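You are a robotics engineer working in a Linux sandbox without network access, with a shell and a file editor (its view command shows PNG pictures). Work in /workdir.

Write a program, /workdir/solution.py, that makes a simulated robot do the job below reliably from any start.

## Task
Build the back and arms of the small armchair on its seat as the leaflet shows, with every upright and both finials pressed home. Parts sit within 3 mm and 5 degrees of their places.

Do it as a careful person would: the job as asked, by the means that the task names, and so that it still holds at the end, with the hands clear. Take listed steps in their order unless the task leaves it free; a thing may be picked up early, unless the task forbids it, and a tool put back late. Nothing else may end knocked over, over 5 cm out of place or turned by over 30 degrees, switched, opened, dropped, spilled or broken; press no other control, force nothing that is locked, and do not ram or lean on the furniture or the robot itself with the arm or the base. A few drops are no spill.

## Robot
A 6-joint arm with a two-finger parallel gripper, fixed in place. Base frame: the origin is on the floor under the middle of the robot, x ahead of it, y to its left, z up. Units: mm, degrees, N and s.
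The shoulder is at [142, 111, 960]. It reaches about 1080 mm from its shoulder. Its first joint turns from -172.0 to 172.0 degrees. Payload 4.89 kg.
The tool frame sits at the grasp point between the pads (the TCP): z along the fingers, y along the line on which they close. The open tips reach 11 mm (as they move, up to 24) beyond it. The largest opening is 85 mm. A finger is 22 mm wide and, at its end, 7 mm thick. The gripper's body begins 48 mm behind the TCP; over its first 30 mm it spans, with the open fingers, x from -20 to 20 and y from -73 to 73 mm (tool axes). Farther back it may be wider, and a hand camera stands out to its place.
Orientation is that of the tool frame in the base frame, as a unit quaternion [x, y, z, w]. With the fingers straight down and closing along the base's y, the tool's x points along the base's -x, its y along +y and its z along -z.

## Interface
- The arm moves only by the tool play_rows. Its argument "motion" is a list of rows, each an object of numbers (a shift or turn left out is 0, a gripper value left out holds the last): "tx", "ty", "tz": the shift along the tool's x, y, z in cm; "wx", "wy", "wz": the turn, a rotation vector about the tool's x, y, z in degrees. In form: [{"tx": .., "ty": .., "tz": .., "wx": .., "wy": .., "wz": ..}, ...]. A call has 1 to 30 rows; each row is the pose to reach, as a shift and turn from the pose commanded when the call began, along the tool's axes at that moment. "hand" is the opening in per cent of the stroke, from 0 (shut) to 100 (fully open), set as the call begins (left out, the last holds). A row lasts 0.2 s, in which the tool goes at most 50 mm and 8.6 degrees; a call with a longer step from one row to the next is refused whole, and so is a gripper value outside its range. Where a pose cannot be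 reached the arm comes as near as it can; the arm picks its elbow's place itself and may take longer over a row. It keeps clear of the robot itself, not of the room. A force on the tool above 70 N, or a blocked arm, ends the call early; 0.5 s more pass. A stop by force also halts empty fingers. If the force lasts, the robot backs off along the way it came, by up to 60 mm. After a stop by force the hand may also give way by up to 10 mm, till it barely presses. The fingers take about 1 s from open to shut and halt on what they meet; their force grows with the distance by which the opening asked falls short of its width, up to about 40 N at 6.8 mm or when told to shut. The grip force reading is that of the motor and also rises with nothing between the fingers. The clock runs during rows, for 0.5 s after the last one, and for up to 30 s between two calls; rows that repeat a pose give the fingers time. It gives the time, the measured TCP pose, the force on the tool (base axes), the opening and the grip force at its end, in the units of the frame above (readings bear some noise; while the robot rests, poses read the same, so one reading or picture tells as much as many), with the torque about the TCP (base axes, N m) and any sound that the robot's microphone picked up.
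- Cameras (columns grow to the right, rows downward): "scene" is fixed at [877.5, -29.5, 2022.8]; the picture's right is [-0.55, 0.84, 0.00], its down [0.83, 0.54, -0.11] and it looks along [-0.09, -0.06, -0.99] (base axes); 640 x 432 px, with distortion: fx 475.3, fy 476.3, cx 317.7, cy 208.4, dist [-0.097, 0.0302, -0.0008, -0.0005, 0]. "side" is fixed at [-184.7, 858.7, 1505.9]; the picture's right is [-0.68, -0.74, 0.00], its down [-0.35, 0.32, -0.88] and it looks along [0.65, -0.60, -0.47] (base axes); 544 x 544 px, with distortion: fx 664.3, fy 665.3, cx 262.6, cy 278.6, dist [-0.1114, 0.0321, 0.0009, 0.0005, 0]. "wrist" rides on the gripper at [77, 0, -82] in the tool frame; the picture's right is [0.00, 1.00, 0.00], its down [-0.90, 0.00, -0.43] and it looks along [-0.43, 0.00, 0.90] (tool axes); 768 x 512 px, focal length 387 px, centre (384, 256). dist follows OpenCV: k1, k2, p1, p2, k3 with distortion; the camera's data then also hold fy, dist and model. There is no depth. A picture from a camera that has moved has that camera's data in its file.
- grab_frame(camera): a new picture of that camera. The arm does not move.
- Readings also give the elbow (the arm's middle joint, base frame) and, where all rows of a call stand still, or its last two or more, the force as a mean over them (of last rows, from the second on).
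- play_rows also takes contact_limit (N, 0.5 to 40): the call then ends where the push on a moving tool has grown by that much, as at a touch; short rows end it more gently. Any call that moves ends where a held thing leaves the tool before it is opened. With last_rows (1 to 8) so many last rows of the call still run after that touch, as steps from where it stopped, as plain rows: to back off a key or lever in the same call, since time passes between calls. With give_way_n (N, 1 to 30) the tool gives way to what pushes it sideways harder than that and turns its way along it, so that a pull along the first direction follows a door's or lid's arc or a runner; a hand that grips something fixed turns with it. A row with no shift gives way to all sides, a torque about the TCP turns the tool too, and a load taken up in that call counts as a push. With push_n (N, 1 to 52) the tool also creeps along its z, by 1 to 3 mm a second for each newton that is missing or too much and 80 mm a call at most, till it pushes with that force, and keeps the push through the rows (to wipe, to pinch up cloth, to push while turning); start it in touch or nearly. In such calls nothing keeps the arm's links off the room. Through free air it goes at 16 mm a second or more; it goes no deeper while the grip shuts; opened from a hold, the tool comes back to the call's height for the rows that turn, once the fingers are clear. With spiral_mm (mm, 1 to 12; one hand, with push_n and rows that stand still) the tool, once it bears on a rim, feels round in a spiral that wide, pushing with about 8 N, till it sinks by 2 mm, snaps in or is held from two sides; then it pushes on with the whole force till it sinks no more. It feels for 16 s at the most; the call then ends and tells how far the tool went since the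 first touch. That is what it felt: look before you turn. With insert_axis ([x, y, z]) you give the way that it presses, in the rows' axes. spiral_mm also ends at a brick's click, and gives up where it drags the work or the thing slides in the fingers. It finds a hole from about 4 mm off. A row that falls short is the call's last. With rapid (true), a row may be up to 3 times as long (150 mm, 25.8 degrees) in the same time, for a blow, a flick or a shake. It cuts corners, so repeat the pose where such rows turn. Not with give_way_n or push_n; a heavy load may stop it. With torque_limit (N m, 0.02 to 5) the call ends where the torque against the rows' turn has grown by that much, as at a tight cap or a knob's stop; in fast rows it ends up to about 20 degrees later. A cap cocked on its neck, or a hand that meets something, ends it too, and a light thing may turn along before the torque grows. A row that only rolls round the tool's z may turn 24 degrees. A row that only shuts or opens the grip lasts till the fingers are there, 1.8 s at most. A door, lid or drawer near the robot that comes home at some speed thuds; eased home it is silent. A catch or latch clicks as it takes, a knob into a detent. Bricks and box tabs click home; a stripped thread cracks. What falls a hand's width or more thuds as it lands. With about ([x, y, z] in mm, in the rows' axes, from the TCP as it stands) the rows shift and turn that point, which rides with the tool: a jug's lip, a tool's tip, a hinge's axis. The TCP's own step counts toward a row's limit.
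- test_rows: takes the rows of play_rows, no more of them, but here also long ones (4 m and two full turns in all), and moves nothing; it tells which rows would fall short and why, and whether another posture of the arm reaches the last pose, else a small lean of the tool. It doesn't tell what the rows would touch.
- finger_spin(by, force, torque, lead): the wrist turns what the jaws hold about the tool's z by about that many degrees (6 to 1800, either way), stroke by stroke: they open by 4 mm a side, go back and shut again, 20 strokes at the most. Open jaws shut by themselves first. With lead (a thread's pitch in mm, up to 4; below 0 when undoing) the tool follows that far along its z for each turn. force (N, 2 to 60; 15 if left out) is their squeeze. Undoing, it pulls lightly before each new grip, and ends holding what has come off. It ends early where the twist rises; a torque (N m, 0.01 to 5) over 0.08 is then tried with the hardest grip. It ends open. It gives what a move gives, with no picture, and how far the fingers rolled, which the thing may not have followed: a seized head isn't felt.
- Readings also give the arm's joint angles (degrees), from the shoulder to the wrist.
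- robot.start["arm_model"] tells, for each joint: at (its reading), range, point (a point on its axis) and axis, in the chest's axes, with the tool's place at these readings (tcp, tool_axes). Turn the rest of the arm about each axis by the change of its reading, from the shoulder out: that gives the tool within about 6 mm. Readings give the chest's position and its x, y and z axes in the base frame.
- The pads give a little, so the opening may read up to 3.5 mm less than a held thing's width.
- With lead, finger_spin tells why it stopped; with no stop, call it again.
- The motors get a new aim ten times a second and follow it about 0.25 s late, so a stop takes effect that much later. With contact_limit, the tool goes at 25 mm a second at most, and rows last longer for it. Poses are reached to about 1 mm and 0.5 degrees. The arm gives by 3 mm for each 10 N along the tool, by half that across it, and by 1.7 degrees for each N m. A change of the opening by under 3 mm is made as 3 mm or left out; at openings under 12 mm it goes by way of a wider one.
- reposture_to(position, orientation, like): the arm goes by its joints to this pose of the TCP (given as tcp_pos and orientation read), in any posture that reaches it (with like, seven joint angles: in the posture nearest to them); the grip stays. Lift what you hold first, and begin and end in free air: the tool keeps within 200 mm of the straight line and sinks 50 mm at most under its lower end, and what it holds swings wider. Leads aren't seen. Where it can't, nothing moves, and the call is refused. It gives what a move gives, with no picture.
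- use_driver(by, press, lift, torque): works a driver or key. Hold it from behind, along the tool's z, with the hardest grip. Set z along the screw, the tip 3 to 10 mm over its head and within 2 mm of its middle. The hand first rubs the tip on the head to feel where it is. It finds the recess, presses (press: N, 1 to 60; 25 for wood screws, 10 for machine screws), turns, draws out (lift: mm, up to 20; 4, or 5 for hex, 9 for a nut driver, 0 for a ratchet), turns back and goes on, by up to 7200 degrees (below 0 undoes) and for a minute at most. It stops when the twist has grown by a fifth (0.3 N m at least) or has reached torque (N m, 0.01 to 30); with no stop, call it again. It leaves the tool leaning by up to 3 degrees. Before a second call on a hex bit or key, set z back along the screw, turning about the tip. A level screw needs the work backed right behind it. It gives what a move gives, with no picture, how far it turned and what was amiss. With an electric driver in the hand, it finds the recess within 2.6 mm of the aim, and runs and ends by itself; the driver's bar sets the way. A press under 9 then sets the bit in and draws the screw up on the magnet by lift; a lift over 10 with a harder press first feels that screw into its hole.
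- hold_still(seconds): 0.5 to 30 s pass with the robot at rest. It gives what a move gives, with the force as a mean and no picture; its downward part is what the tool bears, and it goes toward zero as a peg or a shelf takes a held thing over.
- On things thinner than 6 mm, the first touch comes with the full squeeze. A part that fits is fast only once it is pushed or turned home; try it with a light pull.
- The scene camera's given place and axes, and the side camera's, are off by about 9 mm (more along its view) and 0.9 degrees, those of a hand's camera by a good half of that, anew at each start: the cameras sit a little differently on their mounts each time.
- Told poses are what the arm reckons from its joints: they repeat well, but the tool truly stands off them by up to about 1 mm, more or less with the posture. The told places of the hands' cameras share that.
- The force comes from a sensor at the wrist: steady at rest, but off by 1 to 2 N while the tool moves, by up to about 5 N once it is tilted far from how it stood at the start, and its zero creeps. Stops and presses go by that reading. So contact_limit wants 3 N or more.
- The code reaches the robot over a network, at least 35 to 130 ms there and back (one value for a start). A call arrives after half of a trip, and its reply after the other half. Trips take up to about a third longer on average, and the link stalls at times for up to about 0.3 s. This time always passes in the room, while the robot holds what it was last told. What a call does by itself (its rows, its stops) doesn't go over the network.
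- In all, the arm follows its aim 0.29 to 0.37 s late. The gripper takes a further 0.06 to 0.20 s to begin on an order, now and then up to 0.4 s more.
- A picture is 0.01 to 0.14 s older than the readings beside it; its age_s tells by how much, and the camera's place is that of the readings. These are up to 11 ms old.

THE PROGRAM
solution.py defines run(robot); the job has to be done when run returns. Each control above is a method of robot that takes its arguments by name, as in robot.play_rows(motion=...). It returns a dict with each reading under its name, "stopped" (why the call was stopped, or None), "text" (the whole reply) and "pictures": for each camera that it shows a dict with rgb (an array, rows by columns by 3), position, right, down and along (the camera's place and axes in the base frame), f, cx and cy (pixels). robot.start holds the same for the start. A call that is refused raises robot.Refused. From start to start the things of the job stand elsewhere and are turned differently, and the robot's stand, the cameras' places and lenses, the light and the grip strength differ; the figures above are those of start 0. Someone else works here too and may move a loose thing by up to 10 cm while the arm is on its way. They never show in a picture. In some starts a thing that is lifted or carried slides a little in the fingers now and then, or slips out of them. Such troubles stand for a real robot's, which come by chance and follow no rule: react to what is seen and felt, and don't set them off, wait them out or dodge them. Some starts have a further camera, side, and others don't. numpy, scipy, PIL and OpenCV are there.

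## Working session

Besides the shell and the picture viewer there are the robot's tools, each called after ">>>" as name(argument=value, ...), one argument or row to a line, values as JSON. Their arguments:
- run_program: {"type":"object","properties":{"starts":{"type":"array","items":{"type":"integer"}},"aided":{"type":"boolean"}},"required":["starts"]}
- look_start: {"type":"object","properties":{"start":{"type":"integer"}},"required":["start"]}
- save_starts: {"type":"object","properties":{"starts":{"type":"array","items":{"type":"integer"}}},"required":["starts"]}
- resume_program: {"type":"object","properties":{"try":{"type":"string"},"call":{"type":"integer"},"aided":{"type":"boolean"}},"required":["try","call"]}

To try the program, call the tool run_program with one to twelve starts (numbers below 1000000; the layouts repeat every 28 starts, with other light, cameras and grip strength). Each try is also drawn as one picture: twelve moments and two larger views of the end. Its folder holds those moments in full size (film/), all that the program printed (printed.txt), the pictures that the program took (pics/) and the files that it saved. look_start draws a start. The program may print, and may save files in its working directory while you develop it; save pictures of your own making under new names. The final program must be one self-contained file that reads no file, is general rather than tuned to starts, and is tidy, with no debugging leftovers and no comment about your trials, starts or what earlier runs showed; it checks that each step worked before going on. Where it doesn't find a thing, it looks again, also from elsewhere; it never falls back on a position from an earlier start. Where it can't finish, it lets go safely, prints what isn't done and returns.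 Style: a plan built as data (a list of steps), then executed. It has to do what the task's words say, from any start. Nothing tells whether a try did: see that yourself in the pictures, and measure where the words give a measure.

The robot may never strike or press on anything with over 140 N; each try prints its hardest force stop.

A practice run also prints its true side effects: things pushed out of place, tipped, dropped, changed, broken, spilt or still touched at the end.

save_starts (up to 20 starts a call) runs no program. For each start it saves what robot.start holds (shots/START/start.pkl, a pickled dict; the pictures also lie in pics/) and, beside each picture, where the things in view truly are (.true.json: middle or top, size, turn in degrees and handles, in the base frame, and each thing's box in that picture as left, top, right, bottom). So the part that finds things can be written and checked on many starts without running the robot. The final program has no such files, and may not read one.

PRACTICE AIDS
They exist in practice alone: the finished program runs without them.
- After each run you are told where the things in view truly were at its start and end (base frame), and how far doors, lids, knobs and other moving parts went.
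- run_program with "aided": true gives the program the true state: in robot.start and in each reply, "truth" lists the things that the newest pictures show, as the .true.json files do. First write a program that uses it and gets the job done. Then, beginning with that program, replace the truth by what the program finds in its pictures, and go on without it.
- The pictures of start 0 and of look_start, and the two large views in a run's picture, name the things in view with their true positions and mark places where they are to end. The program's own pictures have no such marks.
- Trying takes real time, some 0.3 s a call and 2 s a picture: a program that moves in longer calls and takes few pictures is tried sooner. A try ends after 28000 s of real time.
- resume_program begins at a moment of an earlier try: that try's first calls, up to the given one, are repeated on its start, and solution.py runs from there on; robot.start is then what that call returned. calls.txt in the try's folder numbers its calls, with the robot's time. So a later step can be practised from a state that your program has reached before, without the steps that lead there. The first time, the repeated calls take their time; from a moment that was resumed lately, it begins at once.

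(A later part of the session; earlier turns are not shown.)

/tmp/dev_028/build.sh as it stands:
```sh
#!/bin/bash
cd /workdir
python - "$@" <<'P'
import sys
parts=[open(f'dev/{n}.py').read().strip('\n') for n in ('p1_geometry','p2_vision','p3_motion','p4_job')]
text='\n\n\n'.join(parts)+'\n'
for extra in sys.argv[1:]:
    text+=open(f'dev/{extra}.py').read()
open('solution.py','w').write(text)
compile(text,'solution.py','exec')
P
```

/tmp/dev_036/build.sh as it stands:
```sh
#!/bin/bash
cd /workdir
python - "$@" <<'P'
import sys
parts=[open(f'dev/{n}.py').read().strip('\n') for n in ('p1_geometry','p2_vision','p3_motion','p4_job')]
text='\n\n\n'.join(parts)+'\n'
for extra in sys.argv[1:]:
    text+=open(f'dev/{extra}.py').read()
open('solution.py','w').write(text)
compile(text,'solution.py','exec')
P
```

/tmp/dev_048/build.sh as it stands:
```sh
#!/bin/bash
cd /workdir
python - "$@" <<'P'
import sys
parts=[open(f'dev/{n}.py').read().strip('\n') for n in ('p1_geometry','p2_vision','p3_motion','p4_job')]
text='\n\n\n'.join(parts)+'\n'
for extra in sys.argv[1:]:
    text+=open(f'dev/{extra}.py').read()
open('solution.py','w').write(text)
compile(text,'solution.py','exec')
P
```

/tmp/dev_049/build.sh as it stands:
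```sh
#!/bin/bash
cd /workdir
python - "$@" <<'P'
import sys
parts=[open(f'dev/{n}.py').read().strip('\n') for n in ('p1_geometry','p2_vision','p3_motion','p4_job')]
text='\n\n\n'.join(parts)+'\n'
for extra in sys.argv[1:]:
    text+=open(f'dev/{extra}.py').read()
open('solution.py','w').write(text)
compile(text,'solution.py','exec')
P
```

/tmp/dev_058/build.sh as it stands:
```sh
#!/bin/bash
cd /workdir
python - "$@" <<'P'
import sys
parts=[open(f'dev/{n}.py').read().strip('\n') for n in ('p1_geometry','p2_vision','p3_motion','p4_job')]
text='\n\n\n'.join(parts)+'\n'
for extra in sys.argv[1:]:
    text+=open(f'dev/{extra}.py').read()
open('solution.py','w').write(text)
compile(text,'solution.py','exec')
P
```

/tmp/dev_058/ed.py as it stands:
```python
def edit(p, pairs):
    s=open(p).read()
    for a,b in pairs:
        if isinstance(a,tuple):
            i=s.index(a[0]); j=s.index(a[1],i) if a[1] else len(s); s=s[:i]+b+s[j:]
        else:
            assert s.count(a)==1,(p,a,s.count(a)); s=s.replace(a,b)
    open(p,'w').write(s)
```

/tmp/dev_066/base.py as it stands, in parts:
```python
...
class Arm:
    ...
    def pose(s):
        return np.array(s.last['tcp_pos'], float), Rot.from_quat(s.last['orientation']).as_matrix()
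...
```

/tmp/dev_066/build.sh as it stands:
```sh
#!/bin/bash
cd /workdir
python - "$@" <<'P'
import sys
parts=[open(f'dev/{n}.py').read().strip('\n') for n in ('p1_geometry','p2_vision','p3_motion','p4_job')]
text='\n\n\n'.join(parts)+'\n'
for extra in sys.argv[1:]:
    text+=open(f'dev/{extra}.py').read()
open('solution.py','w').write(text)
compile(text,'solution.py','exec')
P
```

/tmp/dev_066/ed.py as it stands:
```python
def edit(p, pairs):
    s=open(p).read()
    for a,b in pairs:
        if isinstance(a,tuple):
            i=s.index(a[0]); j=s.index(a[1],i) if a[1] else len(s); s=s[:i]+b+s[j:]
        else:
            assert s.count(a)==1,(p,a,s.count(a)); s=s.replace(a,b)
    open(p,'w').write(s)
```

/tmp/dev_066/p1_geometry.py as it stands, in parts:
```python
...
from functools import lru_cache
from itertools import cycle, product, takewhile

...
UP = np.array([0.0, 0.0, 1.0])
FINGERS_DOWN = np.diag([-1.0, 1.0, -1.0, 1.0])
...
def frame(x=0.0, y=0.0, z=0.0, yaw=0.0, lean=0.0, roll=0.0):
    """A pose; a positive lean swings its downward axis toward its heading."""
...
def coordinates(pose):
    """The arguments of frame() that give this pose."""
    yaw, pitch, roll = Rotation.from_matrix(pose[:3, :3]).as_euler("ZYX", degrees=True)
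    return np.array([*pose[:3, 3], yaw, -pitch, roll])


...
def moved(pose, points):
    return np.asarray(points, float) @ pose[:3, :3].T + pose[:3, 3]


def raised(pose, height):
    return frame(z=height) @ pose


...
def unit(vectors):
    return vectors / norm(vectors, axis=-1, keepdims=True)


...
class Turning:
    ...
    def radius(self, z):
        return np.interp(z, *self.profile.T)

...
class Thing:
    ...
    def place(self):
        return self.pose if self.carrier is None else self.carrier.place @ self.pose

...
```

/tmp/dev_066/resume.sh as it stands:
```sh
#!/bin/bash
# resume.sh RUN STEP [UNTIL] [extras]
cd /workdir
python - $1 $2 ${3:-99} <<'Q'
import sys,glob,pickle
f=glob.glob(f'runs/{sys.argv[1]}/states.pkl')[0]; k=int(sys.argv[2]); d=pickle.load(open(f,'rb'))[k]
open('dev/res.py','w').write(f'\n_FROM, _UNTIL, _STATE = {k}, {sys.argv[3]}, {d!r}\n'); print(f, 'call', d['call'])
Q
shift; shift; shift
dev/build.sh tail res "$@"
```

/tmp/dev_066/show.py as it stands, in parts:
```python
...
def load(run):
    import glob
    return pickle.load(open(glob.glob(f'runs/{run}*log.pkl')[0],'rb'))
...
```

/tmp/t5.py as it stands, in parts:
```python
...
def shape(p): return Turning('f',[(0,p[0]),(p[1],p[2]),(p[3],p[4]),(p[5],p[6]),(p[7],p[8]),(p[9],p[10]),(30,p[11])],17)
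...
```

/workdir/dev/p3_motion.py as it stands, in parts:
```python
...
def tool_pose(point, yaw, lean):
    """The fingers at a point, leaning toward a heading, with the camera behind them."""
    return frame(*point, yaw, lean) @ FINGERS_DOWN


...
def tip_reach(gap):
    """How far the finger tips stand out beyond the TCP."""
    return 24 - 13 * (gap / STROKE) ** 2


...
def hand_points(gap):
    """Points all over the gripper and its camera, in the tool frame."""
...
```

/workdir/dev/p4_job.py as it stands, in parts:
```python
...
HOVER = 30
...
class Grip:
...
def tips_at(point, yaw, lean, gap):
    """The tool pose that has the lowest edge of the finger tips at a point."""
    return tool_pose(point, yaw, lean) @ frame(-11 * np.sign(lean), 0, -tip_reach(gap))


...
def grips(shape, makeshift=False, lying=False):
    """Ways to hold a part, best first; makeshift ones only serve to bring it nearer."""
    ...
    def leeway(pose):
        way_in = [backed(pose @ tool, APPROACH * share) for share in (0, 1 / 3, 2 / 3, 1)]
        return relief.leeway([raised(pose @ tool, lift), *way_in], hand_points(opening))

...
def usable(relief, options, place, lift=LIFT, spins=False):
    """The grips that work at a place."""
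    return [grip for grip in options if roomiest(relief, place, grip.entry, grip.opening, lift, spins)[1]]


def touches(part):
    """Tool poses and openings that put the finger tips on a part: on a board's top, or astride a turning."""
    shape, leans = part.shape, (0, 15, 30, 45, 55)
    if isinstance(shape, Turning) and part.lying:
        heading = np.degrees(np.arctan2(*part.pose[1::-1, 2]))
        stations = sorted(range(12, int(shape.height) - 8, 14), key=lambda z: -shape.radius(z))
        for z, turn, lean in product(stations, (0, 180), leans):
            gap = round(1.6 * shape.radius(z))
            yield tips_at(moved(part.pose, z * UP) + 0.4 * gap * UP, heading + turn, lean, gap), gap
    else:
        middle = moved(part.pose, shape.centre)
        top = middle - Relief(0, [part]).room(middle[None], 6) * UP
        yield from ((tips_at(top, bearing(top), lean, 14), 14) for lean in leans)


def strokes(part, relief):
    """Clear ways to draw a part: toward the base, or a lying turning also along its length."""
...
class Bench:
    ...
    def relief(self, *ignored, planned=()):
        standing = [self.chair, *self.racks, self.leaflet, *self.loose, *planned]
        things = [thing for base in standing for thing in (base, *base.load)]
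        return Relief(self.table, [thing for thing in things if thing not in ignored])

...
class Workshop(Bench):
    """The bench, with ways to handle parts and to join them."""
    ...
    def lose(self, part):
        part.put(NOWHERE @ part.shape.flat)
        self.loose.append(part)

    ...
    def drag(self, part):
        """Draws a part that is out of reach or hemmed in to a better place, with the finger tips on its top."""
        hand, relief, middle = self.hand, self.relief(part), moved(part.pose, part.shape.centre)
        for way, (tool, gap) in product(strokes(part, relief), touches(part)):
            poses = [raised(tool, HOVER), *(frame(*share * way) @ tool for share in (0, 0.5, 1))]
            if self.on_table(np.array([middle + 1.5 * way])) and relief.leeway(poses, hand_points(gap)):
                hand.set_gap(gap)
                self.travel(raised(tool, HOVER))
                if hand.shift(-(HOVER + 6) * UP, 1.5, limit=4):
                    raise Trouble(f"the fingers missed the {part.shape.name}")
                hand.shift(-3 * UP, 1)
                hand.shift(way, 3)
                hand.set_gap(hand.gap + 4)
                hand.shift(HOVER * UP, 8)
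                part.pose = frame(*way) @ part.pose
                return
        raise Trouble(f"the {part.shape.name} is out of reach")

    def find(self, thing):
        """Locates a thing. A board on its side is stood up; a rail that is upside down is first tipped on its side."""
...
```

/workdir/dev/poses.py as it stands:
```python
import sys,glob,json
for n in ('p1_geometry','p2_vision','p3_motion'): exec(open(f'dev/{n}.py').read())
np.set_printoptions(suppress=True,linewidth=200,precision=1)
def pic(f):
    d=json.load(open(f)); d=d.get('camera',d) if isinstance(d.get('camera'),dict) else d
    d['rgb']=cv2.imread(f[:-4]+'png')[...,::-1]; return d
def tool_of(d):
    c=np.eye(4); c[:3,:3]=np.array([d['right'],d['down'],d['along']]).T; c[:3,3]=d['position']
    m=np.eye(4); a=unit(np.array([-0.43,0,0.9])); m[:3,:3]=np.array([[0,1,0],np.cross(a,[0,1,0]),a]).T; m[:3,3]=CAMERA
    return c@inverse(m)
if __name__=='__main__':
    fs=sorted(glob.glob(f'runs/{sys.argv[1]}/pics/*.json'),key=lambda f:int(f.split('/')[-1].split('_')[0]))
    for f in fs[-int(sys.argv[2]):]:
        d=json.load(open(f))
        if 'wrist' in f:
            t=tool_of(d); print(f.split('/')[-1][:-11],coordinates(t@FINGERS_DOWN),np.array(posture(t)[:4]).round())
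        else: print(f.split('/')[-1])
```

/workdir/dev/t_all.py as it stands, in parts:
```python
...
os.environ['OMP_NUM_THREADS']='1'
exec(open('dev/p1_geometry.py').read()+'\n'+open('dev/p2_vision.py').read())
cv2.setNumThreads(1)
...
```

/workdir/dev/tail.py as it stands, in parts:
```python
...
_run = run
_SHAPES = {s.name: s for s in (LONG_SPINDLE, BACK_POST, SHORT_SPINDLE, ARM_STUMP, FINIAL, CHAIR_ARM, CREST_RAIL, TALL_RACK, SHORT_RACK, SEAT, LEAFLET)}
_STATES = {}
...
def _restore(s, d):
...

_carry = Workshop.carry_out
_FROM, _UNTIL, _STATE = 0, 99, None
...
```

View /workdir/runs/072_start181/film.png

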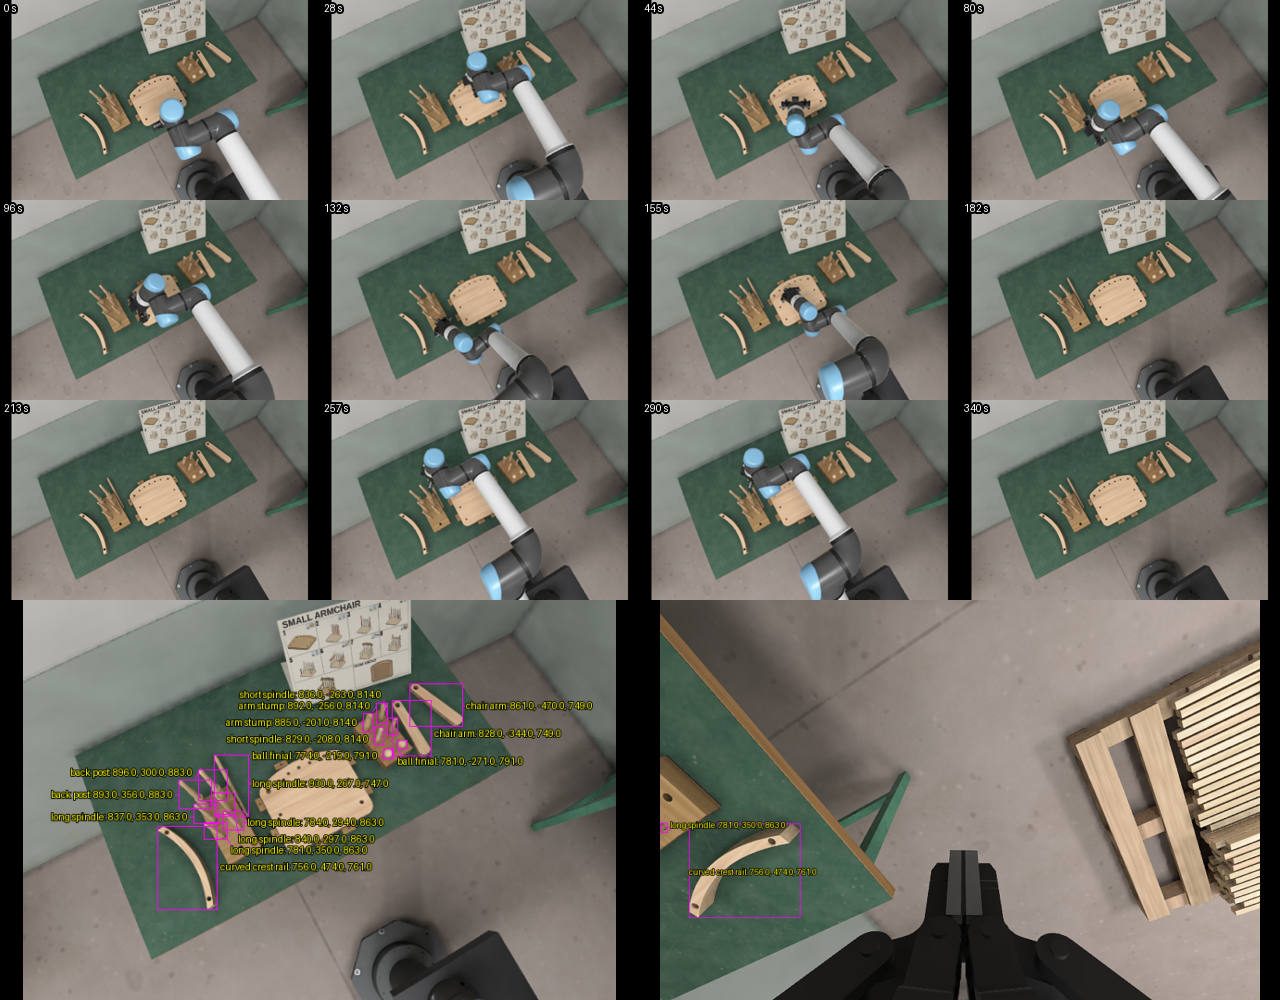

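```bash
cd /workdir; python dev/poses.py 072_start183 75 | head -34; cat dev/state_from.py; sed -n 1,60p dev/mock.py
```

```text
798 [673.  432.9 992.4  -1.5  15.    0. ] [178.  27.  97.  28.]
800 [697.8 396.1 992.3  68.2  15.1  -0.1] [177.  18.  78. -49.]
802 [645.5 388.4 982.9  33.4  25.1   0. ] [284.  21.  85. -12.]
804 [673.4 432.9 991.7  -1.5  14.7  -0.1] [176.  27.  97.  28.]
806 [697.9 395.7 993.2  68.3  15.1  -0.2] [177.  18.  79. -49.]
808 [ 626.7  220.8 1164.9   21.2    9.9   -0. ] [196.   8.  88. -13.]
814 [ 902.  -210.3  982.3   34.6   25.1   -0.1] [ 88. -29.  68. -61.]
820 [ 940.6 -136.7  992.4  -45.4   14.8    0.2] [ 43. -16.  97.  29.]
822 [ 929.  -168.2  992.2    4.8   14.9   -0.2] [ 60. -21.  84. -25.]
829 [ 901.5 -210.5  981.7   34.4   25.     0.2] [ 88. -29.  68. -61.]
835 [ 941.  -136.9  992.6  -45.3   15.    -0.1] [ 43. -15.  97.  29.]
837 [ 929.1 -168.   992.5    4.2   14.8    0.3] [ 59. -21.  83. -25.]
843 [ 902.1 -210.2  983.1   34.8   24.8   -0.1] [ 87. -29.  68. -61.]
849 [ 940.5 -136.4  992.5  -45.7   15.     0.4] [ 45. -16.  97.  29.]
851 [ 929.4 -168.4  992.9    4.7   14.9   -0.2] [ 59. -21.  84. -25.]
857 [ 637.7  451.1 1165.1   38.     9.9    0.1] [ 97.  27.  88. -11.]
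859 [645.8 387.2 982.2  33.6  25.2  -0.4] [285.  21.  85. -12.]
862 [673.4 432.5 992.2  -1.5  15.    0.4] [178.  27.  97.  28.]
864 [697.9 395.7 992.8  68.1  14.8   0.1] [175.  18.  79. -49.]
866 [645.6 387.8 981.9  33.4  25.2   0. ] [285.  21.  85. -12.]
868 [672.5 433.2 991.9  -1.6  15.   -0.1] [178.  27.  97.  28.]
870 [698.7 395.5 993.1  68.6  14.7   0.1] [174.  18.  79. -50.]
872 [644.7 387.7 981.7  33.1  25.    0.3] [285.  21.  84. -11.]
874 [673.4 433.  992.1  -1.6  15.2  -0.1] [178.  27.  97.  28.]
876 [698.3 396.  992.5  68.3  15.    0.1] [176.  18.  78. -50.]
879 [ 749.9 -421.  1143.4  -31.4   19.5   -0. ] [ 90. -42.  86. -10.]
881 [ 989.9 -344.5  966.4  -20.9   35.1    0.2] [ 43. -29.  85.  -7.]
883 [1002.  -315.1  964.1  -35.2   35.     0.1] [ 35. -25.  96.   8.]
885 [ 980.9 -373.   965.    -5.4   35.    -0.1] [ 36. -34.  74. -24.]
887 [ 990.6 -296.4  964.7  -17.7   35.     0.3] [ 58. -27.  84.  -8.]
889 [1004.3 -268.5  964.   -32.6   35.    -0.2] [ 46. -22.  96.   9.]
891 [ 990.3 -368.3  965.7   17.1   34.8   -0.2] [  5. -36.  63. -47.]
893 [1023.4 -103.2  982.5  -27.5   25.     0.1] [ 18. -13.  96.  14.]
896 [1022.5 -110.4  982.   -23.    24.9   -0. ] [ 21. -13.  94.   9.]
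"""state_from.py RUN STEP LASTPIC: rebuild the state of a run without logs from its pictures"""
import sys,pickle,os
run_,k,last=sys.argv[1],int(sys.argv[2]),int(sys.argv[3])
__name__='x'
exec(open('dev/poses.py').read()); exec(open('dev/p4_job.py').read())
fs=[f for f in sorted(glob.glob(f'runs/{run_}/pics/*.json'),key=lambda f:int(f.split('/')[-1].split('_')[0])) if not f.split('/')[-1].startswith('000')]
grabs=[int(l.split()[0]) for l in open(f'runs/{run_}/calls.txt') if 'grab_frame' in l]
nums=[int(f.split('/')[-1].split('_')[0]) for f in fs]; print(len(grabs),len(fs),list(zip(nums,grabs))[-14:])
it=iter(fs)
class R:
    start=dict(tcp_pos=[450,0,1130],orientation=[0,1,0,0],finger_gap=85,contact_force=[0,0,0]); Refused=KeyError
    @staticmethod
    def grab_frame(camera):
        f=next(it); assert camera in f,(camera,f); return {'pictures':{camera:pic(f)}}
def setpose(h,p):
    h.reading=dict(h.reading,tcp_pos=p[:3,3],orientation=Rotation.from_matrix(p[:3,:3]).as_quat())
Hand.glide=lambda h,g,step=0,**k:setpose(h,g)
s=Workshop(R); s.survey(None); print(coordinates(s.chair.pose),difference(np.eye(4),s.mount))
for step in PLAN[2:k]:
    part=next(p for parts in (s.loose,*(r.load for r in s.racks)) for p in parts if p.shape is step.shape)
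    if part in s.loose: s.loose.remove(part)
    part.put(step.place,s.chair)
_S={'calls':grabs[nums.index(last)]}
src=open('dev/tail.py').read()
exec(src[src.index('def _dump'):src.index('def _undump')]); exec(src[src.index('def _state'):src.index('def _restore')])
pickle.dump({k:_state(s)},open(f'runs/{run_}/states.pkl','wb'))
"""planning only, on the saved starts with true places"""
import pickle,json,time,sys,os
for n in ('p1_geometry','p2_vision','p3_motion','p4_job'): exec(open(f'dev/{n}.py').read())
np.set_printoptions(suppress=True,linewidth=200,precision=0)
def world(i):
    d=pickle.load(open(f'shots/{i}/start.pkl','rb'))
    T=[]
    for cam in ('scene','side','wrist'):
        f=f'shots/{i}/pics/000_{cam}.true.json'
        if os.path.exists(f):
            for x in json.load(open(f))['things']:
                if not any(y['centre']==x['centre'] for y in T): T.append(x)
    class R: start=d; Refused=KeyError
    s=Workshop(R); v=View(d['pictures']['scene']); s.table_top=table_top(v); sv=Survey(v,*s.table_top)
    by=lambda n:[x for x in T if x['name']==n]
    s.chair.pose,share=sv.find(s.chair); s.leaflet.pose,_=sv.find(s.leaflet)
    if share<0.55 or len(by('back post'))<2 or len(by('arm stump'))<2 or len(by('chair arm'))<2 or not by('curved crest rail'): return None
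    for rack,n,off in ((s.racks[0],'back post',84),(s.racks[1],'arm stump',56)):
        c=np.mean([x['centre'] for x in by(n)],0); rack.pose=frame(c[0],c[1],740,by(n)[0]['yaw']+90)@frame(-off)
    sv.discount(s.chair); sv.discount(s.racks[0]); p,sh=sv.find(s.racks[1])
    if sh>0.8:
        s.scene_error=frame(*(s.racks[1].pose-p)[:2,3]); s.chair.pose=s.scene_error@s.chair.pose; s.leaflet.pose=s.scene_error@s.leaflet.pose; s.table_top[0].shift(s.scene_error)
    s.loose=[Thing(CHAIR_ARM,frame(*x['centre'][:2],740,x['yaw']+90)@frame(89.3)) for x in by('chair arm')]
    x=by('curved crest rail')[0]; s.loose.append(Thing(CREST_RAIL,frame(*x['centre'][:2],740,x['yaw']+90)@frame(-8)))
    return s
OUT=[]
def setpose(h,p,gap=None):
    h.reading=dict(tcp_pos=p[:3,3],orientation=Rotation.from_matrix(p[:3,:3]).as_quat(),finger_gap=h.gap if gap is None else gap,contact_force=[0,0,0])
    return True
Hand.glide=lambda h,g,step=0,**k:setpose(h,g)
def _shift(h,way,step,limit=None):
    setpose(h,frame(*way)@h.place); return not(limit and way[2]<0)
Hand.shift=_shift
Hand.press=lambda *a:True
Hand.lift=lambda h,z:setpose(h,raised(h.place,z))
Hand.set_gap=lambda h,g:setpose(h,h.place,g or h.width)
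Bench.look=lambda *a:None
turned_as_seen=lambda v,s,p:p
Hand.relax=lambda *a:None
def _locate(s,t):
    c=moved(t.pose,t.shape.centre); s.look_at(moved(t.pose,np.vstack(t.shape.pieces)),bearing(c),25,330)
Bench.locate=_locate
fit_contour=lambda v,sh,p,*a,**k:(p,1)
_take=Workshop.take
def take(s,part,g,pose):
    s.hand.width=g.width; co=coordinates(g.pose@FINGERS_DOWN); sh=part.shape
    r=roomiest(s.relief(part),pose,g.entry,g.opening,LIFT,False)[1]
    OUT.append(str(r)+(f'({co[0] if sh is CHAIR_ARM else co[1]:.0f},{co[3]:.0f},{co[4]:.0f},{g.roll})' if isinstance(sh,Board) else f'({co[4]:.0f})' if sh is FINIAL else '' if g.hinge[2,3]==60 else f'@{g.hinge[2,3]:.0f}'))
    _take(s,part,g,pose)
Workshop.take=take
def enter(s,step,home):
    OUT[-1]+='/'+str(roomiest(s.relief(),home,s.grip.pose,s.grip.opening,step.lift,False)[1])
    if step.place[2,3]==FOOT and not s.relief().leeway([raised(home@frame(-18),HOLE_DEPTH)@s.grip.pose],hand_points(round(s.grip.width))): OUT[-1]+='T!'
    vp=s.viewpoint(step,home); s.travel(vp)
    s.bring(home)
Workshop.enter=enter
post_top=lambda v,place,g:(1,place)
Workshop.slip_over=lambda s,step,home,tops:enter(s,step,home)
Workshop.lower=lambda s,step,*a:s.let_go(step.place,s.chair)
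_thr=Workshop.see_threaded
```

```bash
cd /workdir; cp -r dev /tmp/dev_072; grep -n "^from itertools" dev/p1_geometry.py; python - <<'E'
import sys,re
sys.path.insert(0,'dev')
from ed import edit
s=open('dev/p1_geometry.py').read()
open('dev/p1_geometry.py','w').write(s.replace('from itertools import ','from itertools import chain, ',1))
edit('dev/p4_job.py',[
('''def touches(part):
    """Tool poses and openings that put the finger tips on a part: on a board's top, or astride a turning."""''',
'''def touches(part, across=False):
    """Tool poses and openings that put the finger tips on a part; a lying turning is met astride, or from its side."""'''),
('''        for z, turn, lean in product(stations, (0, 180), leans):
            gap = round(1.6 * shape.radius(z))
            yield tips_at(moved(part.pose, z * UP) + 0.4 * gap * UP, heading + turn, lean, gap), gap
''','''        for z, turn, lean in product(stations, (90, -90) if across else (0, 180), leans):
            gap = round(1.6 * shape.radius(z))
            height = shape.radius(z) if across else 0.4 * gap
            yield tips_at(moved(part.pose, z * UP) + height * UP, heading + turn, lean, gap), gap
'''),
('''        for way, (tool, gap) in product(strokes(part, relief), touches(part)):
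''','''        ways = list(strokes(part, relief))
        lengthwise = [way for way in ways if abs(unit(way) @ part.pose[:3, 2]) > 0.98]
        for way, (tool, gap) in chain(product(ways, touches(part)), product(lengthwise, touches(part, True))):
''')])
E
awk 'length>120' dev/p[1-4]*.py
python dev/state_from.py 072_start181 2 97 2>&1 | tail -2
cat > /tmp/t181.py <<'E'
import pickle,time
for n in ('p1_geometry','p2_vision','p3_motion','p4_job'): exec(open(f'dev/{n}.py').read())
np.set_printoptions(suppress=True,linewidth=200,precision=0)
src=open('dev/tail.py').read(); _S={}
exec(src[src.index('_SHAPES ='):src.index('_carry =')])
class R: start=dict(tcp_pos=[450,0,1130],orientation=[0,1,0,0],finger_gap=85,contact_force=[0,0,0])
s=Workshop(R); _restore(s,pickle.load(open('runs/072_start181/states.pkl','rb'))[2])
s.racks[0].pose=frame(896,328,s.table,3)@frame(-84)
part=min(s.racks[0].load,key=lambda p:p.place[0,3]); s.lose(part)
for flip in (0,180):
  for dx in (0,-70,-140,-210):
    part.pose=frame(930,267,s.table,2)@frame(dx,0,0,flip)@frame(*-moved(part.shape.flat,part.shape.height/2*UP)*[1,1,0])@part.shape.flat
    t=time.time(); relief=s.relief(part); ways=list(strokes(part,relief)); lw=[w for w in ways if abs(unit(w)@part.pose[:3,2])>0.98]
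    print(flip,dx,moved(part.pose,part.shape.height/2*UP),len(ways),lw,'grips',len(usable(relief,grips(part.shape,True,True),part.pose)))
    for way,(tool,gap) in chain(product(ways,touches(part)),product(lw,touches(part,True))):
        poses=[raised(tool,HOVER),*(frame(*share*way)@tool for share in (0,.5,1))]
        if relief.leeway(poses,hand_points(gap)): print('   ',way,coordinates(tool@FINGERS_DOWN),gap,round(time.time()-t,1)); break
E
python /tmp/t181.py
```

```text
9:from itertools import cycle, product, takewhile
46 46 [(119, 94), (121, 96), (125, 99), (128, 102), (131, 104), (133, 106), (137, 109), (140, 112), (142, 114), (145, 116), (149, 119), (152, 122), (154, 124), (156, 126)]
[847.7  49.6 740.3  -0.1  -0.    0. ] [-1.  -5.  -3.1 -0.1 -0.2 -0.5]
0 0 [930. 267. 747.] 4 [array([-70.,  -2.,   0.]), array([-35.,  -1.,   0.]), array([70.,  2., -0.]), array([35.,  1., -0.])] grips 0
0 -70 [860. 265. 747.] 4 [array([-70.,  -2.,   0.]), array([-35.,  -1.,   0.]), array([70.,  2., -0.]), array([35.,  1., -0.])] grips 0
0 -140 [790. 262. 747.] 4 [array([-70.,  -2.,   0.]), array([-35.,  -1.,   0.]), array([70.,  2., -0.]), array([35.,  1., -0.])] grips 0
    [-70.  -2.   0.] [687. 259. 776.   2.  -0.   0.] 8 0.1
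0 -210 [720. 260. 747.] 4 [array([-70.,  -2.,   0.]), array([-35.,  -1.,   0.]), array([70.,  2., -0.]), array([35.,  1., -0.])] grips 15
    [-70.  -2.   0.] [673. 258. 776.   2.  -0.   0.] 12 0.2
180 0 [930. 267. 747.] 5 [array([-70.,  -2.,  -0.]), array([-35.,  -1.,  -0.]), array([70.,  2.,  0.]), array([35.,  1.,  0.])] grips 0
180 -70 [860. 265. 747.] 4 [array([-70.,  -2.,  -0.]), array([-35.,  -1.,  -0.]), array([70.,  2.,  0.]), array([35.,  1.,  0.])] grips 0
180 -140 [790. 262. 747.] 4 [array([-70.,  -2.,  -0.]), array([-35.,  -1.,  -0.]), array([70.,  2.,  0.]), array([35.,  1.,  0.])] grips 0
180 -210 [720. 260. 747.] 4 [array([-70.,  -2.,  -0.]), array([-35.,  -1.,  -0.]), array([70.,  2.,  0.]), array([35.,  1.,  0.])] grips 14
    [-70.  -2.  -0.] [683. 258. 774.   2.  -0.   0.] 9 0.1
```

```bash
cd /workdir; python - <<'E'
import sys,re
sys.path.insert(0,'dev')
from ed import edit
edit('dev/p4_job.py',[
('''            gap = round(1.6 * shape.radius(z))
            height = shape.radius(z) if across else 0.4 * gap
            yield tips_at(moved(part.pose, z * UP) + height * UP, heading + turn, lean, gap), gap
''','''            core, gap = moved(part.pose, z * UP), round(1.6 * shape.radius(z))
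            if across:
                yield tool_pose(core, heading + turn, lean) @ frame(6, 0, -tip_reach(gap) - shape.radius(z)), gap
            else:
                yield tips_at(core + 0.4 * gap * UP, heading + turn, lean, gap), gap
''')])
E
awk 'length>120' dev/p[1-4]*.py; python /tmp/t181.py | cut -c1-60; sed -n '/^TALL_RACK/,+1p;/^LONG_SPINDLE/,+2p' dev/p1_geometry.py; grep -n "grab_frame" runs/072_start181/calls.txt | sed -n 22,32p
```

```text
0 0 [930. 267. 747.] 4 [array([-70.,  -2.,   0.]), array([-3
    [-70.  -2.   0.] [954. 248. 769.  92.  30.  -0.] 9 0.2
0 -70 [860. 265. 747.] 4 [array([-70.,  -2.,   0.]), array([
    [70.  2. -0.] [884. 245. 769.  92.  30.  -0.] 9 0.4
0 -140 [790. 262. 747.] 4 [array([-70.,  -2.,   0.]), array(
    [-70.  -2.   0.] [687. 259. 776.   2.  -0.   0.] 8 0.1
0 -210 [720. 260. 747.] 4 [array([-70.,  -2.,   0.]), array(
    [-70.  -2.   0.] [673. 258. 776.   2.  -0.   0.] 12 0.2
180 0 [930. 267. 747.] 5 [array([-70.,  -2.,  -0.]), array([
    [-70.  -2.  -0.] [964. 247. 772.  92.  30.   0.] 12 0.2
180 -70 [860. 265. 747.] 4 [array([-70.,  -2.,  -0.]), array
    [-70.  -2.  -0.] [908. 245. 772.  92.  30.   0.] 12 0.1
180 -140 [790. 262. 747.] 4 [array([-70.,  -2.,  -0.]), arra
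    [70.  2.  0.] [838. 243. 772.  92.  30.   0.] 12 0.3
180 -210 [720. 260. 747.] 4 [array([-70.,  -2.,  -0.]), arra
    [-70.  -2.  -0.] [683. 258. 774.   2.  -0.   0.] 9 0.1
LONG_SPINDLE = Turning("long spindle", tenon(4.95, 6.6) + [(33, 6.6), (75, 7.5), (205, 4), (228, 4), (230, 2.5)])
BACK_POST = Turning("back post", tenon(6.95, 10.4) + [
    (23, 10.4), (28, 9.2), (48, 12), (63, 12.8), (106, 8.9), (113, 12.1), (121, 12.1),
TALL_RACK = Board("tall rack", rectangle(0, 0, 220, 110), 36)
SHORT_RACK = Board("short rack", rectangle(0, 0, 170, 110), 36)
64:64 145.1 s grab_frame
66:66 147.0 s grab_frame
68:68 148.8 s grab_frame
70:70 150.6 s grab_frame
76:76 167.5 s grab_frame
79:79 181.6 s grab_frame
82:82 190.6 s grab_frame
84:84 193.1 s grab_frame
86:86 195.6 s grab_frame
89:89 213.0 s grab_frame
92:92 224.5 s grab_frame
```

```bash
cd /workdir; python - <<'E'
import sys,re
sys.path.insert(0,'dev')
from ed import edit
edit('dev/p4_job.py',[
(('''        for z, turn, lean in product(stations, (90, -90) if across''','''    else:
        middle = moved(part.pose, shape.centre)
        top ='''),
'''        if across:
            for shift, z, turn, lean in product((6, 9), stations, (90, -90), (20, 25, 30)):
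                core = tool_pose(moved(part.pose, z * UP), heading + turn, lean)
                yield core @ frame(shift, 0, -tip_reach(10) - shape.radius(z)), 10
            return
        for z, turn, lean in product(stations, (0, 180), leans):
            gap = round(1.6 * shape.radius(z))
            yield tips_at(moved(part.pose, z * UP) + 0.4 * gap * UP, heading + turn, lean, gap), gap
''')])
E
awk 'length>120' dev/p[1-4]*.py; python /tmp/t181.py | cut -c1-60
cat > dev/x_gone.py <<'E'

_restore0 = _restore


def _restore(s, d):
    _restore0(s, d)
    _S["calls"] = 76
    s.lose(min(s.racks[0].load, key=lambda p: p.place[0, 3]))
    s.find(s.racks[0])
E
dev/resume.sh 072_start181 2 2 x_gone
```

```text
0 0 [930. 267. 747.] 4 [array([-70.,  -2.,   0.]), array([-3
    [-70.  -2.   0.] [898. 245. 772.  92.  30.  -0.] 10 0.2
0 -70 [860. 265. 747.] 4 [array([-70.,  -2.,   0.]), array([
    [-70.  -2.   0.] [814. 242. 772.  92.  25.   0.] 10 0.2
0 -140 [790. 262. 747.] 4 [array([-70.,  -2.,   0.]), array(
    [-70.  -2.   0.] [687. 259. 776.   2.  -0.   0.] 8 0.1
0 -210 [720. 260. 747.] 4 [array([-70.,  -2.,   0.]), array(
    [-70.  -2.   0.] [673. 258. 776.   2.  -0.   0.] 12 0.1
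180 0 [930. 267. 747.] 5 [array([-70.,  -2.,  -0.]), array([
    [-70.  -2.  -0.] [964. 247. 772.  92.  30.   0.] 10 0.1
180 -70 [860. 265. 747.] 4 [array([-70.,  -2.,  -0.]), array
    [-70.  -2.  -0.] [908. 245. 772.  92.  30.   0.] 10 0.1
180 -140 [790. 262. 747.] 4 [array([-70.,  -2.,  -0.]), arra
    [-70.  -2.  -0.] [838. 245. 774.  92.  20.  -0.] 10 0.2
180 -210 [720. 260. 747.] 4 [array([-70.,  -2.,  -0.]), arra
    [-70.  -2.  -0.] [683. 258. 774.   2.  -0.   0.] 9 0.1
runs/072_start181/states.pkl call 76
```

>>> resume_program(
  try="runs/072_start181",
  call=76,
  aided=true,
)

```text
start 181: the program ran to its end; ended at 1276 s after 444 calls; force stops 0; side effects: none; picture: runs/073_start181/film.png
truly, at the start (base frame, mm): chair arm middle [828.0, -344.0, 749.0], turned -92.0 degrees; chair arm middle [861.0, -470.0, 749.0], turned -70.0 degrees; curved crest rail middle [756.0, 474.0, 761.0], turned -172.0 degrees; back post middle [893.0, 356.0, 883.0], turned -87.0 degrees; back post middle [895.0, 300.0, 883.0], turned -87.0 degrees; long spindle middle [837.0, 353.0, 863.0], turned -87.0 degrees; long spindle middle [839.0, 298.0, 863.0], turned -87.0 degrees; long spindle middle [781.0, 351.0, 863.0], turned -87.0 degrees; long spindle middle [784.0, 295.0, 863.0], turned -87.0 degrees; long spindle middle [726.0, 320.0, 863.0], turned -87.0 degrees; arm stump middle [885.0, -201.0, 814.0], turned -83.0 degrees; arm stump middle [892.0, -256.0, 814.0], turned -83.0 degrees; short spindle middle [829.0, -208.0, 814.0], turned -83.0 degrees; short spindle middle [836.0, -263.0, 814.0], turned -83.0 degrees; ball finial middle [774.0, -215.0, 791.0], turned -83.0 degrees; ball finial middle [781.0, -271.0, 791.0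], turned -83.0 degrees
truly, at the end (base frame, mm): chair arm middle [828.0, -344.0, 749.0], turned -92.0 degrees; chair arm middle [861.0, -470.0, 749.0], turned -70.0 degrees; curved crest rail middle [756.0, 474.0, 761.0], turned -172.0 degrees; back post middle [893.0, 356.0, 883.0], turned -87.0 degrees; back post middle [895.0, 300.0, 883.0], turned -87.0 degrees; long spindle middle [837.0, 353.0, 863.0], turned -87.0 degrees; long spindle middle [840.0, 297.0, 863.0], turned -87.0 degrees; long spindle middle [781.0, 351.0, 863.0], turned -87.0 degrees; long spindle middle [786.0, 301.0, 863.0], turned -86.0 degrees; long spindle middle [910.0, 267.0, 747.0], turned 91.0 degrees; arm stump middle [885.0, -201.0, 814.0], turned -83.0 degrees; arm stump middle [892.0, -256.0, 814.0], turned -83.0 degrees; short spindle middle [829.0, -208.0, 814.0], turned -83.0 degrees; short spindle middle [836.0, -263.0, 814.0], turned -83.0 degrees; ball finial middle [774.0, -215.0, 791.0], turned -83.0 degrees; ball finial middle [781.0, -271.0, 791.0], turned -83.0 degrees
                                                                                                                                                                                                                                                                                                                                                                             
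.                                                                                                                                                                                                                                                                                                                                                                                                                                                                                                                                                                                                                                                                                                                            
.                                                                                                                                                                                                                                                                                                                                                                                                                                                                                                                                                                                                                                                                                                                            
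.                                                                                                                                                                                                                                                                                                                                                                                                                                                                                                                                                                                                                                                                                                                            
calls 520 real 1148 cpu 129
```

```bash
cd /workdir; grep -v '^\.' runs/073_start181/printed.txt | cut -c1-190 | head -70; dev/build.sh
```

```text
[78] fit#0 locate 0.63 0.63 tall rack moved [-6.  -4.4  0.3  0.   0.  -1.3] share 0.63 yaw 2.7 
[78] === step 2 press in long spindle t=174
[78] TROUBLE there is no free place to look from in look_at<close_looks<pinpoint<_pin2
[78] pinpoint False False [] [-3000.      0.      6.6] true-fit [3784.   294.   856.4] yaw -87.0 tilt 0
[82] find long spindle [1054.9  276.   749.1    2.   -88.8  180. ] 0.59 true-fit [-10.   -5.    0.4] yaw 92.0 tilt 91
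[92] pinpoint True False [0.97, 0.99, 0.98] [929.9 266.6 746.9] true-fit [0.1 0.4 0.1] yaw 92.0 tilt 91
[93]    set_gap<drag<fetch {'hand': 11.8} [928.6 235.6 989.9] F [ 0.4  0.1 -0.7] M0.05 gap 10.0 0.0   
[99]    shift<drag<fetch {'contact_limit': 4} [963.9 246.4 770.4] F [ 1.  -0.2 -0.1] M0.16 gap 10.0 0.0 stopped in row 25: touch  
[100]    shift<drag<fetch  [964.  246.3 770.2] F [ 2.4 -0.1  4.9] M0.19 gap 10.0 0.6   
[101]    shift<drag<fetch  [893.9 243.9 767.9] F [ 1.4  0.2 -0.9] M0.22 gap 10.0 0.1   
[102]    set_gap<drag<fetch {'hand': 16.5} [893.9 243.9 767.9] F [ 1.5  0.2 -0.9] M0.23 gap 14.0 0.0   
[103]    shift<drag<fetch  [893.8 243.9 798.3] F [ 1.   0.1 -0.9] M0.14 gap 14.0 0.2   
[113] pinpoint True False [0.8, 0.75, 0.73] [917.  266.6 746.9] true-fit [10.   1.4  0.1] yaw 91.0 tilt 91
[114]    set_gap<drag<fetch {'hand': 11.8} [836.3 233.6 990.7] F [ 0.6 -0.1 -0.5] M0.07 gap 10.0 0.1   
[120]    shift<drag<fetch {'contact_limit': 4} [964.5 249.4 772.5] F [1.4 0.4 0.5] M0.15 gap 10.0 0.3 stopped in row 25: touch  
[121]    shift<drag<fetch  [964.6 249.4 772.5] F [-0.2  0.   5.1] M0.21 gap 10.0 0.0   
[122]    shift<drag<fetch  [929.6 247.8 771.5] F [ 4.  -1.3  3.7] M0.14 gap 10.4 1.5   
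[123]    set_gap<drag<fetch {'hand': 16.9} [929.5 247.7 771.6] F [ 1.1 -0.2 -0.1] M0.16 gap 14.0 0.0   
[124]    shift<drag<fetch  [929.  248.1 800.1] F [ 1.1  0.1 -0.8] M0.18 gap 14.0 0.0   
[134] pinpoint True False [0.95, 0.93, 0.95] [927.1 267.1 746.9] true-fit [-0.1  0.9  0.1] yaw 91.0 tilt 91
[135]    set_gap<drag<fetch {'hand': 11.8} [858.3 235.7 990.4] F [ 0.8 -0.5 -0.3] M0.11 gap 10.0 0.0   
[141]    shift<drag<fetch {'contact_limit': 4} [961.4 246.2 771.7] F [ 1.  -0.1  0.6] M0.13 gap 10.0 0.1 stopped in row 25: touch  
[142]    shift<drag<fetch  [961.4 246.1 771.5] F [-0.4 -0.3  5.5] M0.19 gap 10.0 0.1   
[143]    shift<drag<fetch  [891.3 244.5 768.5] F [ 2.1 -1.2  1.1] M0.19 gap 10.0 0.1   
[144]    set_gap<drag<fetch {'hand': 16.5} [891.3 244.4 768.6] F [1.1 0.  0.2] M0.21 gap 14.0 0.0   
[145]    shift<drag<fetch  [891.2 244.4 797.9] F [ 1.3 -0.1 -0.6] M0.20 gap 14.0 0.1   
[155] pinpoint True False [0.83, 0.74, 0.72] [916.1 266.7 746.9] true-fit [9.9 1.3 0.1] yaw 91.0 tilt 91
[156]    set_gap<drag<fetch {'hand': 11.8} [833.6 234.9 989.6] F [ 0.7 -0.2 -0.2] M0.10 gap 10.0 0.0   
[162]    shift<drag<fetch {'contact_limit': 4} [964.  248.9 772.7] F [ 1.5 -0.3  0.4] M0.16 gap 10.0 0.5 stopped in row 25: touch  
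[163]    shift<drag<fetch  [964.  248.8 772.6] F [-0.  -0.3  5. ] M0.20 gap 10.0 0.1   
[164]    shift<drag<fetch  [928.8 248.3 771.6] F [ 3.8 -1.1  4. ] M0.20 gap 10.4 0.9   
[165]    set_gap<drag<fetch {'hand': 16.9} [928.7 248.2 771.7] F [ 1.5 -0.2 -0.1] M0.25 gap 14.0 0.1   
[166]    shift<drag<fetch  [929.  248.9 799.4] F [ 1.1 -0.1 -0.5] M0.17 gap 14.0 0.0   
[176] pinpoint True False [0.97, 0.93, 0.93] [926.7 267.1 746.9] true-fit [-0.7  0.9  0.1] yaw 92.0 tilt 91
[177]    set_gap<drag<fetch {'hand': 11.8} [857.8 235.6 989.7] F [ 0.5 -0.5 -0.5] M0.12 gap 10.0 0.2   
[183]    shift<drag<fetch {'contact_limit': 4} [961.  248.9 773.7] F [ 0.9 -0.3 -0.1] M0.16 gap 10.0 0.1 stopped in row 25: touch  
[184]    shift<drag<fetch  [960.7 247.9 772.7] F [ 1.2 -1.2  4.9] M0.16 gap 10.4 1.1   
[185]    shift<drag<fetch  [890.6 246.  770.8] F [ 1.1 -0.1 -0.7] M0.18 gap 10.0 0.1   
[186]    set_gap<drag<fetch {'hand': 16.5} [890.6 246.  770.8] F [ 1.1 -0.1 -0.7] M0.17 gap 14.0 0.1   
[187]    shift<drag<fetch  [890.5 245.9 800.4] F [ 0.8 -0.1 -0.9] M0.15 gap 14.0 0.0   
[197] pinpoint True False [0.82, 0.75, 0.73] [916.4 266.7 746.9] true-fit [8.6 1.3 0.1] yaw 91.0 tilt 91
[198]    set_gap<drag<fetch {'hand': 11.8} [833.3 234.1 990.1] F [ 0.8 -0.3 -0.4] M0.12 gap 10.0 0.1   
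[204]    shift<drag<fetch {'contact_limit': 4} [964.5 248.7 772.6] F [ 1.6 -0.3  0.5] M0.17 gap 10.0 0.2 stopped in row 25: touch  
[205]    shift<drag<fetch  [964.2 248.8 772.6] F [ 1.5 -0.4  4.5] M0.21 gap 10.4 0.4   
[206]    shift<drag<fetch  [930.1 247.7 771.5] F [ 4.3 -1.1  4. ] M0.19 gap 10.4 1.2   
[207]    set_gap<drag<fetch {'hand': 16.9} [930.  247.6 771.6] F [ 1.2 -0.1 -0.2] M0.20 gap 14.0 0.1   
[208]    shift<drag<fetch  [928.5 248.4 799.2] F [ 1.   0.2 -0.8] M0.15 gap 14.0 0.1   
[208] TROUBLE there is no room to take the long spindle in fetch<press_in<carry_out<_carry2
[215] find tall rack [816. 328. 740.   4.  -0.   0.] 0.90 
[215] find short rack [ 843.9 -240.1  740.     6.    -0.     0. ] 0.93 
[215] find chair arm [ 926.1 -355.1  740.    -2.    -0.     0. ] 0.86 true-fit [-9.  8.  0.] yaw -92.0 tilt 0
[215] find chair arm [ 956.7 -449.2  740.    20.    -0.     0. ] 0.94 true-fit [-12.    9.7   0. ] yaw -70.0 tilt 0
[215] find crest rail [758.1 487.9 740.  -82.   -0.    0. ] 0.88 true-fit [-3.2 -5.9  0. ] yaw -172.0 tilt 0
[221] pinpoint True False [0.97, 0.95, 0.98] [925.6 267.  746.9] true-fit [-0.6  1.   0.1] yaw 92.0 tilt 91
[222]    set_gap<drag<fetch {'hand': 11.8} [857.7 235.3 989.7] F [ 0.9 -0.3 -0.6] M0.14 gap 10.0 0.0   
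[228]    shift<drag<fetch {'contact_limit': 4} [958.9 252.  774.6] F [1.4 0.  0.5] M0.21 gap 10.0 0.1 stopped in row 24: touch  
[229]    shift<drag<fetch  [958.9 251.9 774.5] F [-0.3 -0.2  5. ] M0.30 gap 10.0 0.1   
[230]    shift<drag<fetch  [889.  249.8 772.1] F [2.  0.1 0.4] M0.21 gap 10.0 0.1   
[231]    set_gap<drag<fetch {'hand': 16.5} [888.9 249.7 772.2] F [ 1.4  0.4 -0.1] M0.22 gap 14.0 0.1   
[232]    shift<drag<fetch  [889.1 249.6 802. ] F [ 1.3  0.3 -1. ] M0.18 gap 14.4 0.2   
[242] pinpoint True False [0.82, 0.77, 0.75] [916.5 266.9 746.9] true-fit [8.5 1.1 0.1] yaw 91.0 tilt 91
[243]    set_gap<drag<fetch {'hand': 11.8} [831.9 233.8 990.3] F [ 0.7  0.  -0.6] M0.08 gap 10.0 0.2   
[249]    shift<drag<fetch {'contact_limit': 4} [964.4 249.6 773.1] F [2.  0.2 0. ] M0.22 gap 10.4 0.6 stopped in row 25: touch  
[250]    shift<drag<fetch  [964.5 249.6 773. ] F [ 0.3 -0.1  4.8] M0.25 gap 10.4 0.5   
[251]    shift<drag<fetch  [894.6 247.9 770.5] F [ 2.9 -0.2  1.4] M0.22 gap 10.4 0.4   
[252]    set_gap<drag<fetch {'hand': 16.9} [893.7 247.8 770.3] F [ 0.9 -0.6  2. ] M0.19 gap 14.0 0.1   
[253]    shift<drag<fetch  [894.2 247.6 799.5] F [ 1.7  0.1 -0.8] M0.25 gap 14.4 0.1   
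[263] pinpoint True True [0.46, 0.84, 0.85] [893.2 254.1 780.4] true-fit [ 31.8  13.9 -33.4] yaw 91.0 tilt 91
[264]    set_gap<drag<fetch {'hand': 8.2} [822.9 234.3 989.8] F [ 0.9 -0.3 -0.6] M0.15 gap 6.4 0.1   
[270]    shift<drag<fetch {'contact_limit': 4} [801.8 249.3 803.9] F [ 1.3 -0.1 -1.5] M0.02 gap 6.8 0.1   
```

```bash
cd /workdir; cp /tmp/dev_072/p[1-4]*.py dev/; dev/build.sh; cmp solution.py /tmp/final_072.py && echo same; for d in runs/072_start*; do stat -c '%w %y' $d/printed.txt $d/pics/000_scene.png | cut -c12-19,47-55 | tr '\n' '|'; echo $d; done; nproc; uptime
```

```text
same
23:59:13 23:59:13|23:59:13 00:00:00|runs/072_start173
23:59:17 23:59:17|23:59:17 00:00:00|runs/072_start174
23:58:29 23:58:29|23:58:29 00:00:00|runs/072_start175
23:59:09 23:59:09|23:59:09 00:00:00|runs/072_start176
23:57:56 23:57:56|23:57:56 00:00:00|runs/072_start177
23:59:28 23:59:28|23:59:28 00:00:00|runs/072_start178
23:57:56 23:57:56|23:57:56 00:00:00|runs/072_start179
23:58:33 23:58:33|23:58:33 00:00:00|runs/072_start180
23:57:56 00:05:00|23:57:56 00:00:00|runs/072_start181
23:58:29 23:58:29|23:58:29 00:00:00|runs/072_start182
23:57:58 00:38:44|23:57:58 00:00:00|runs/072_start183
23:58:40 23:58:40|23:58:40 00:00:00|runs/072_start184
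2
 01:15:09 up 22:38,  0 users,  load average: 0.01, 0.06, 0.11
```

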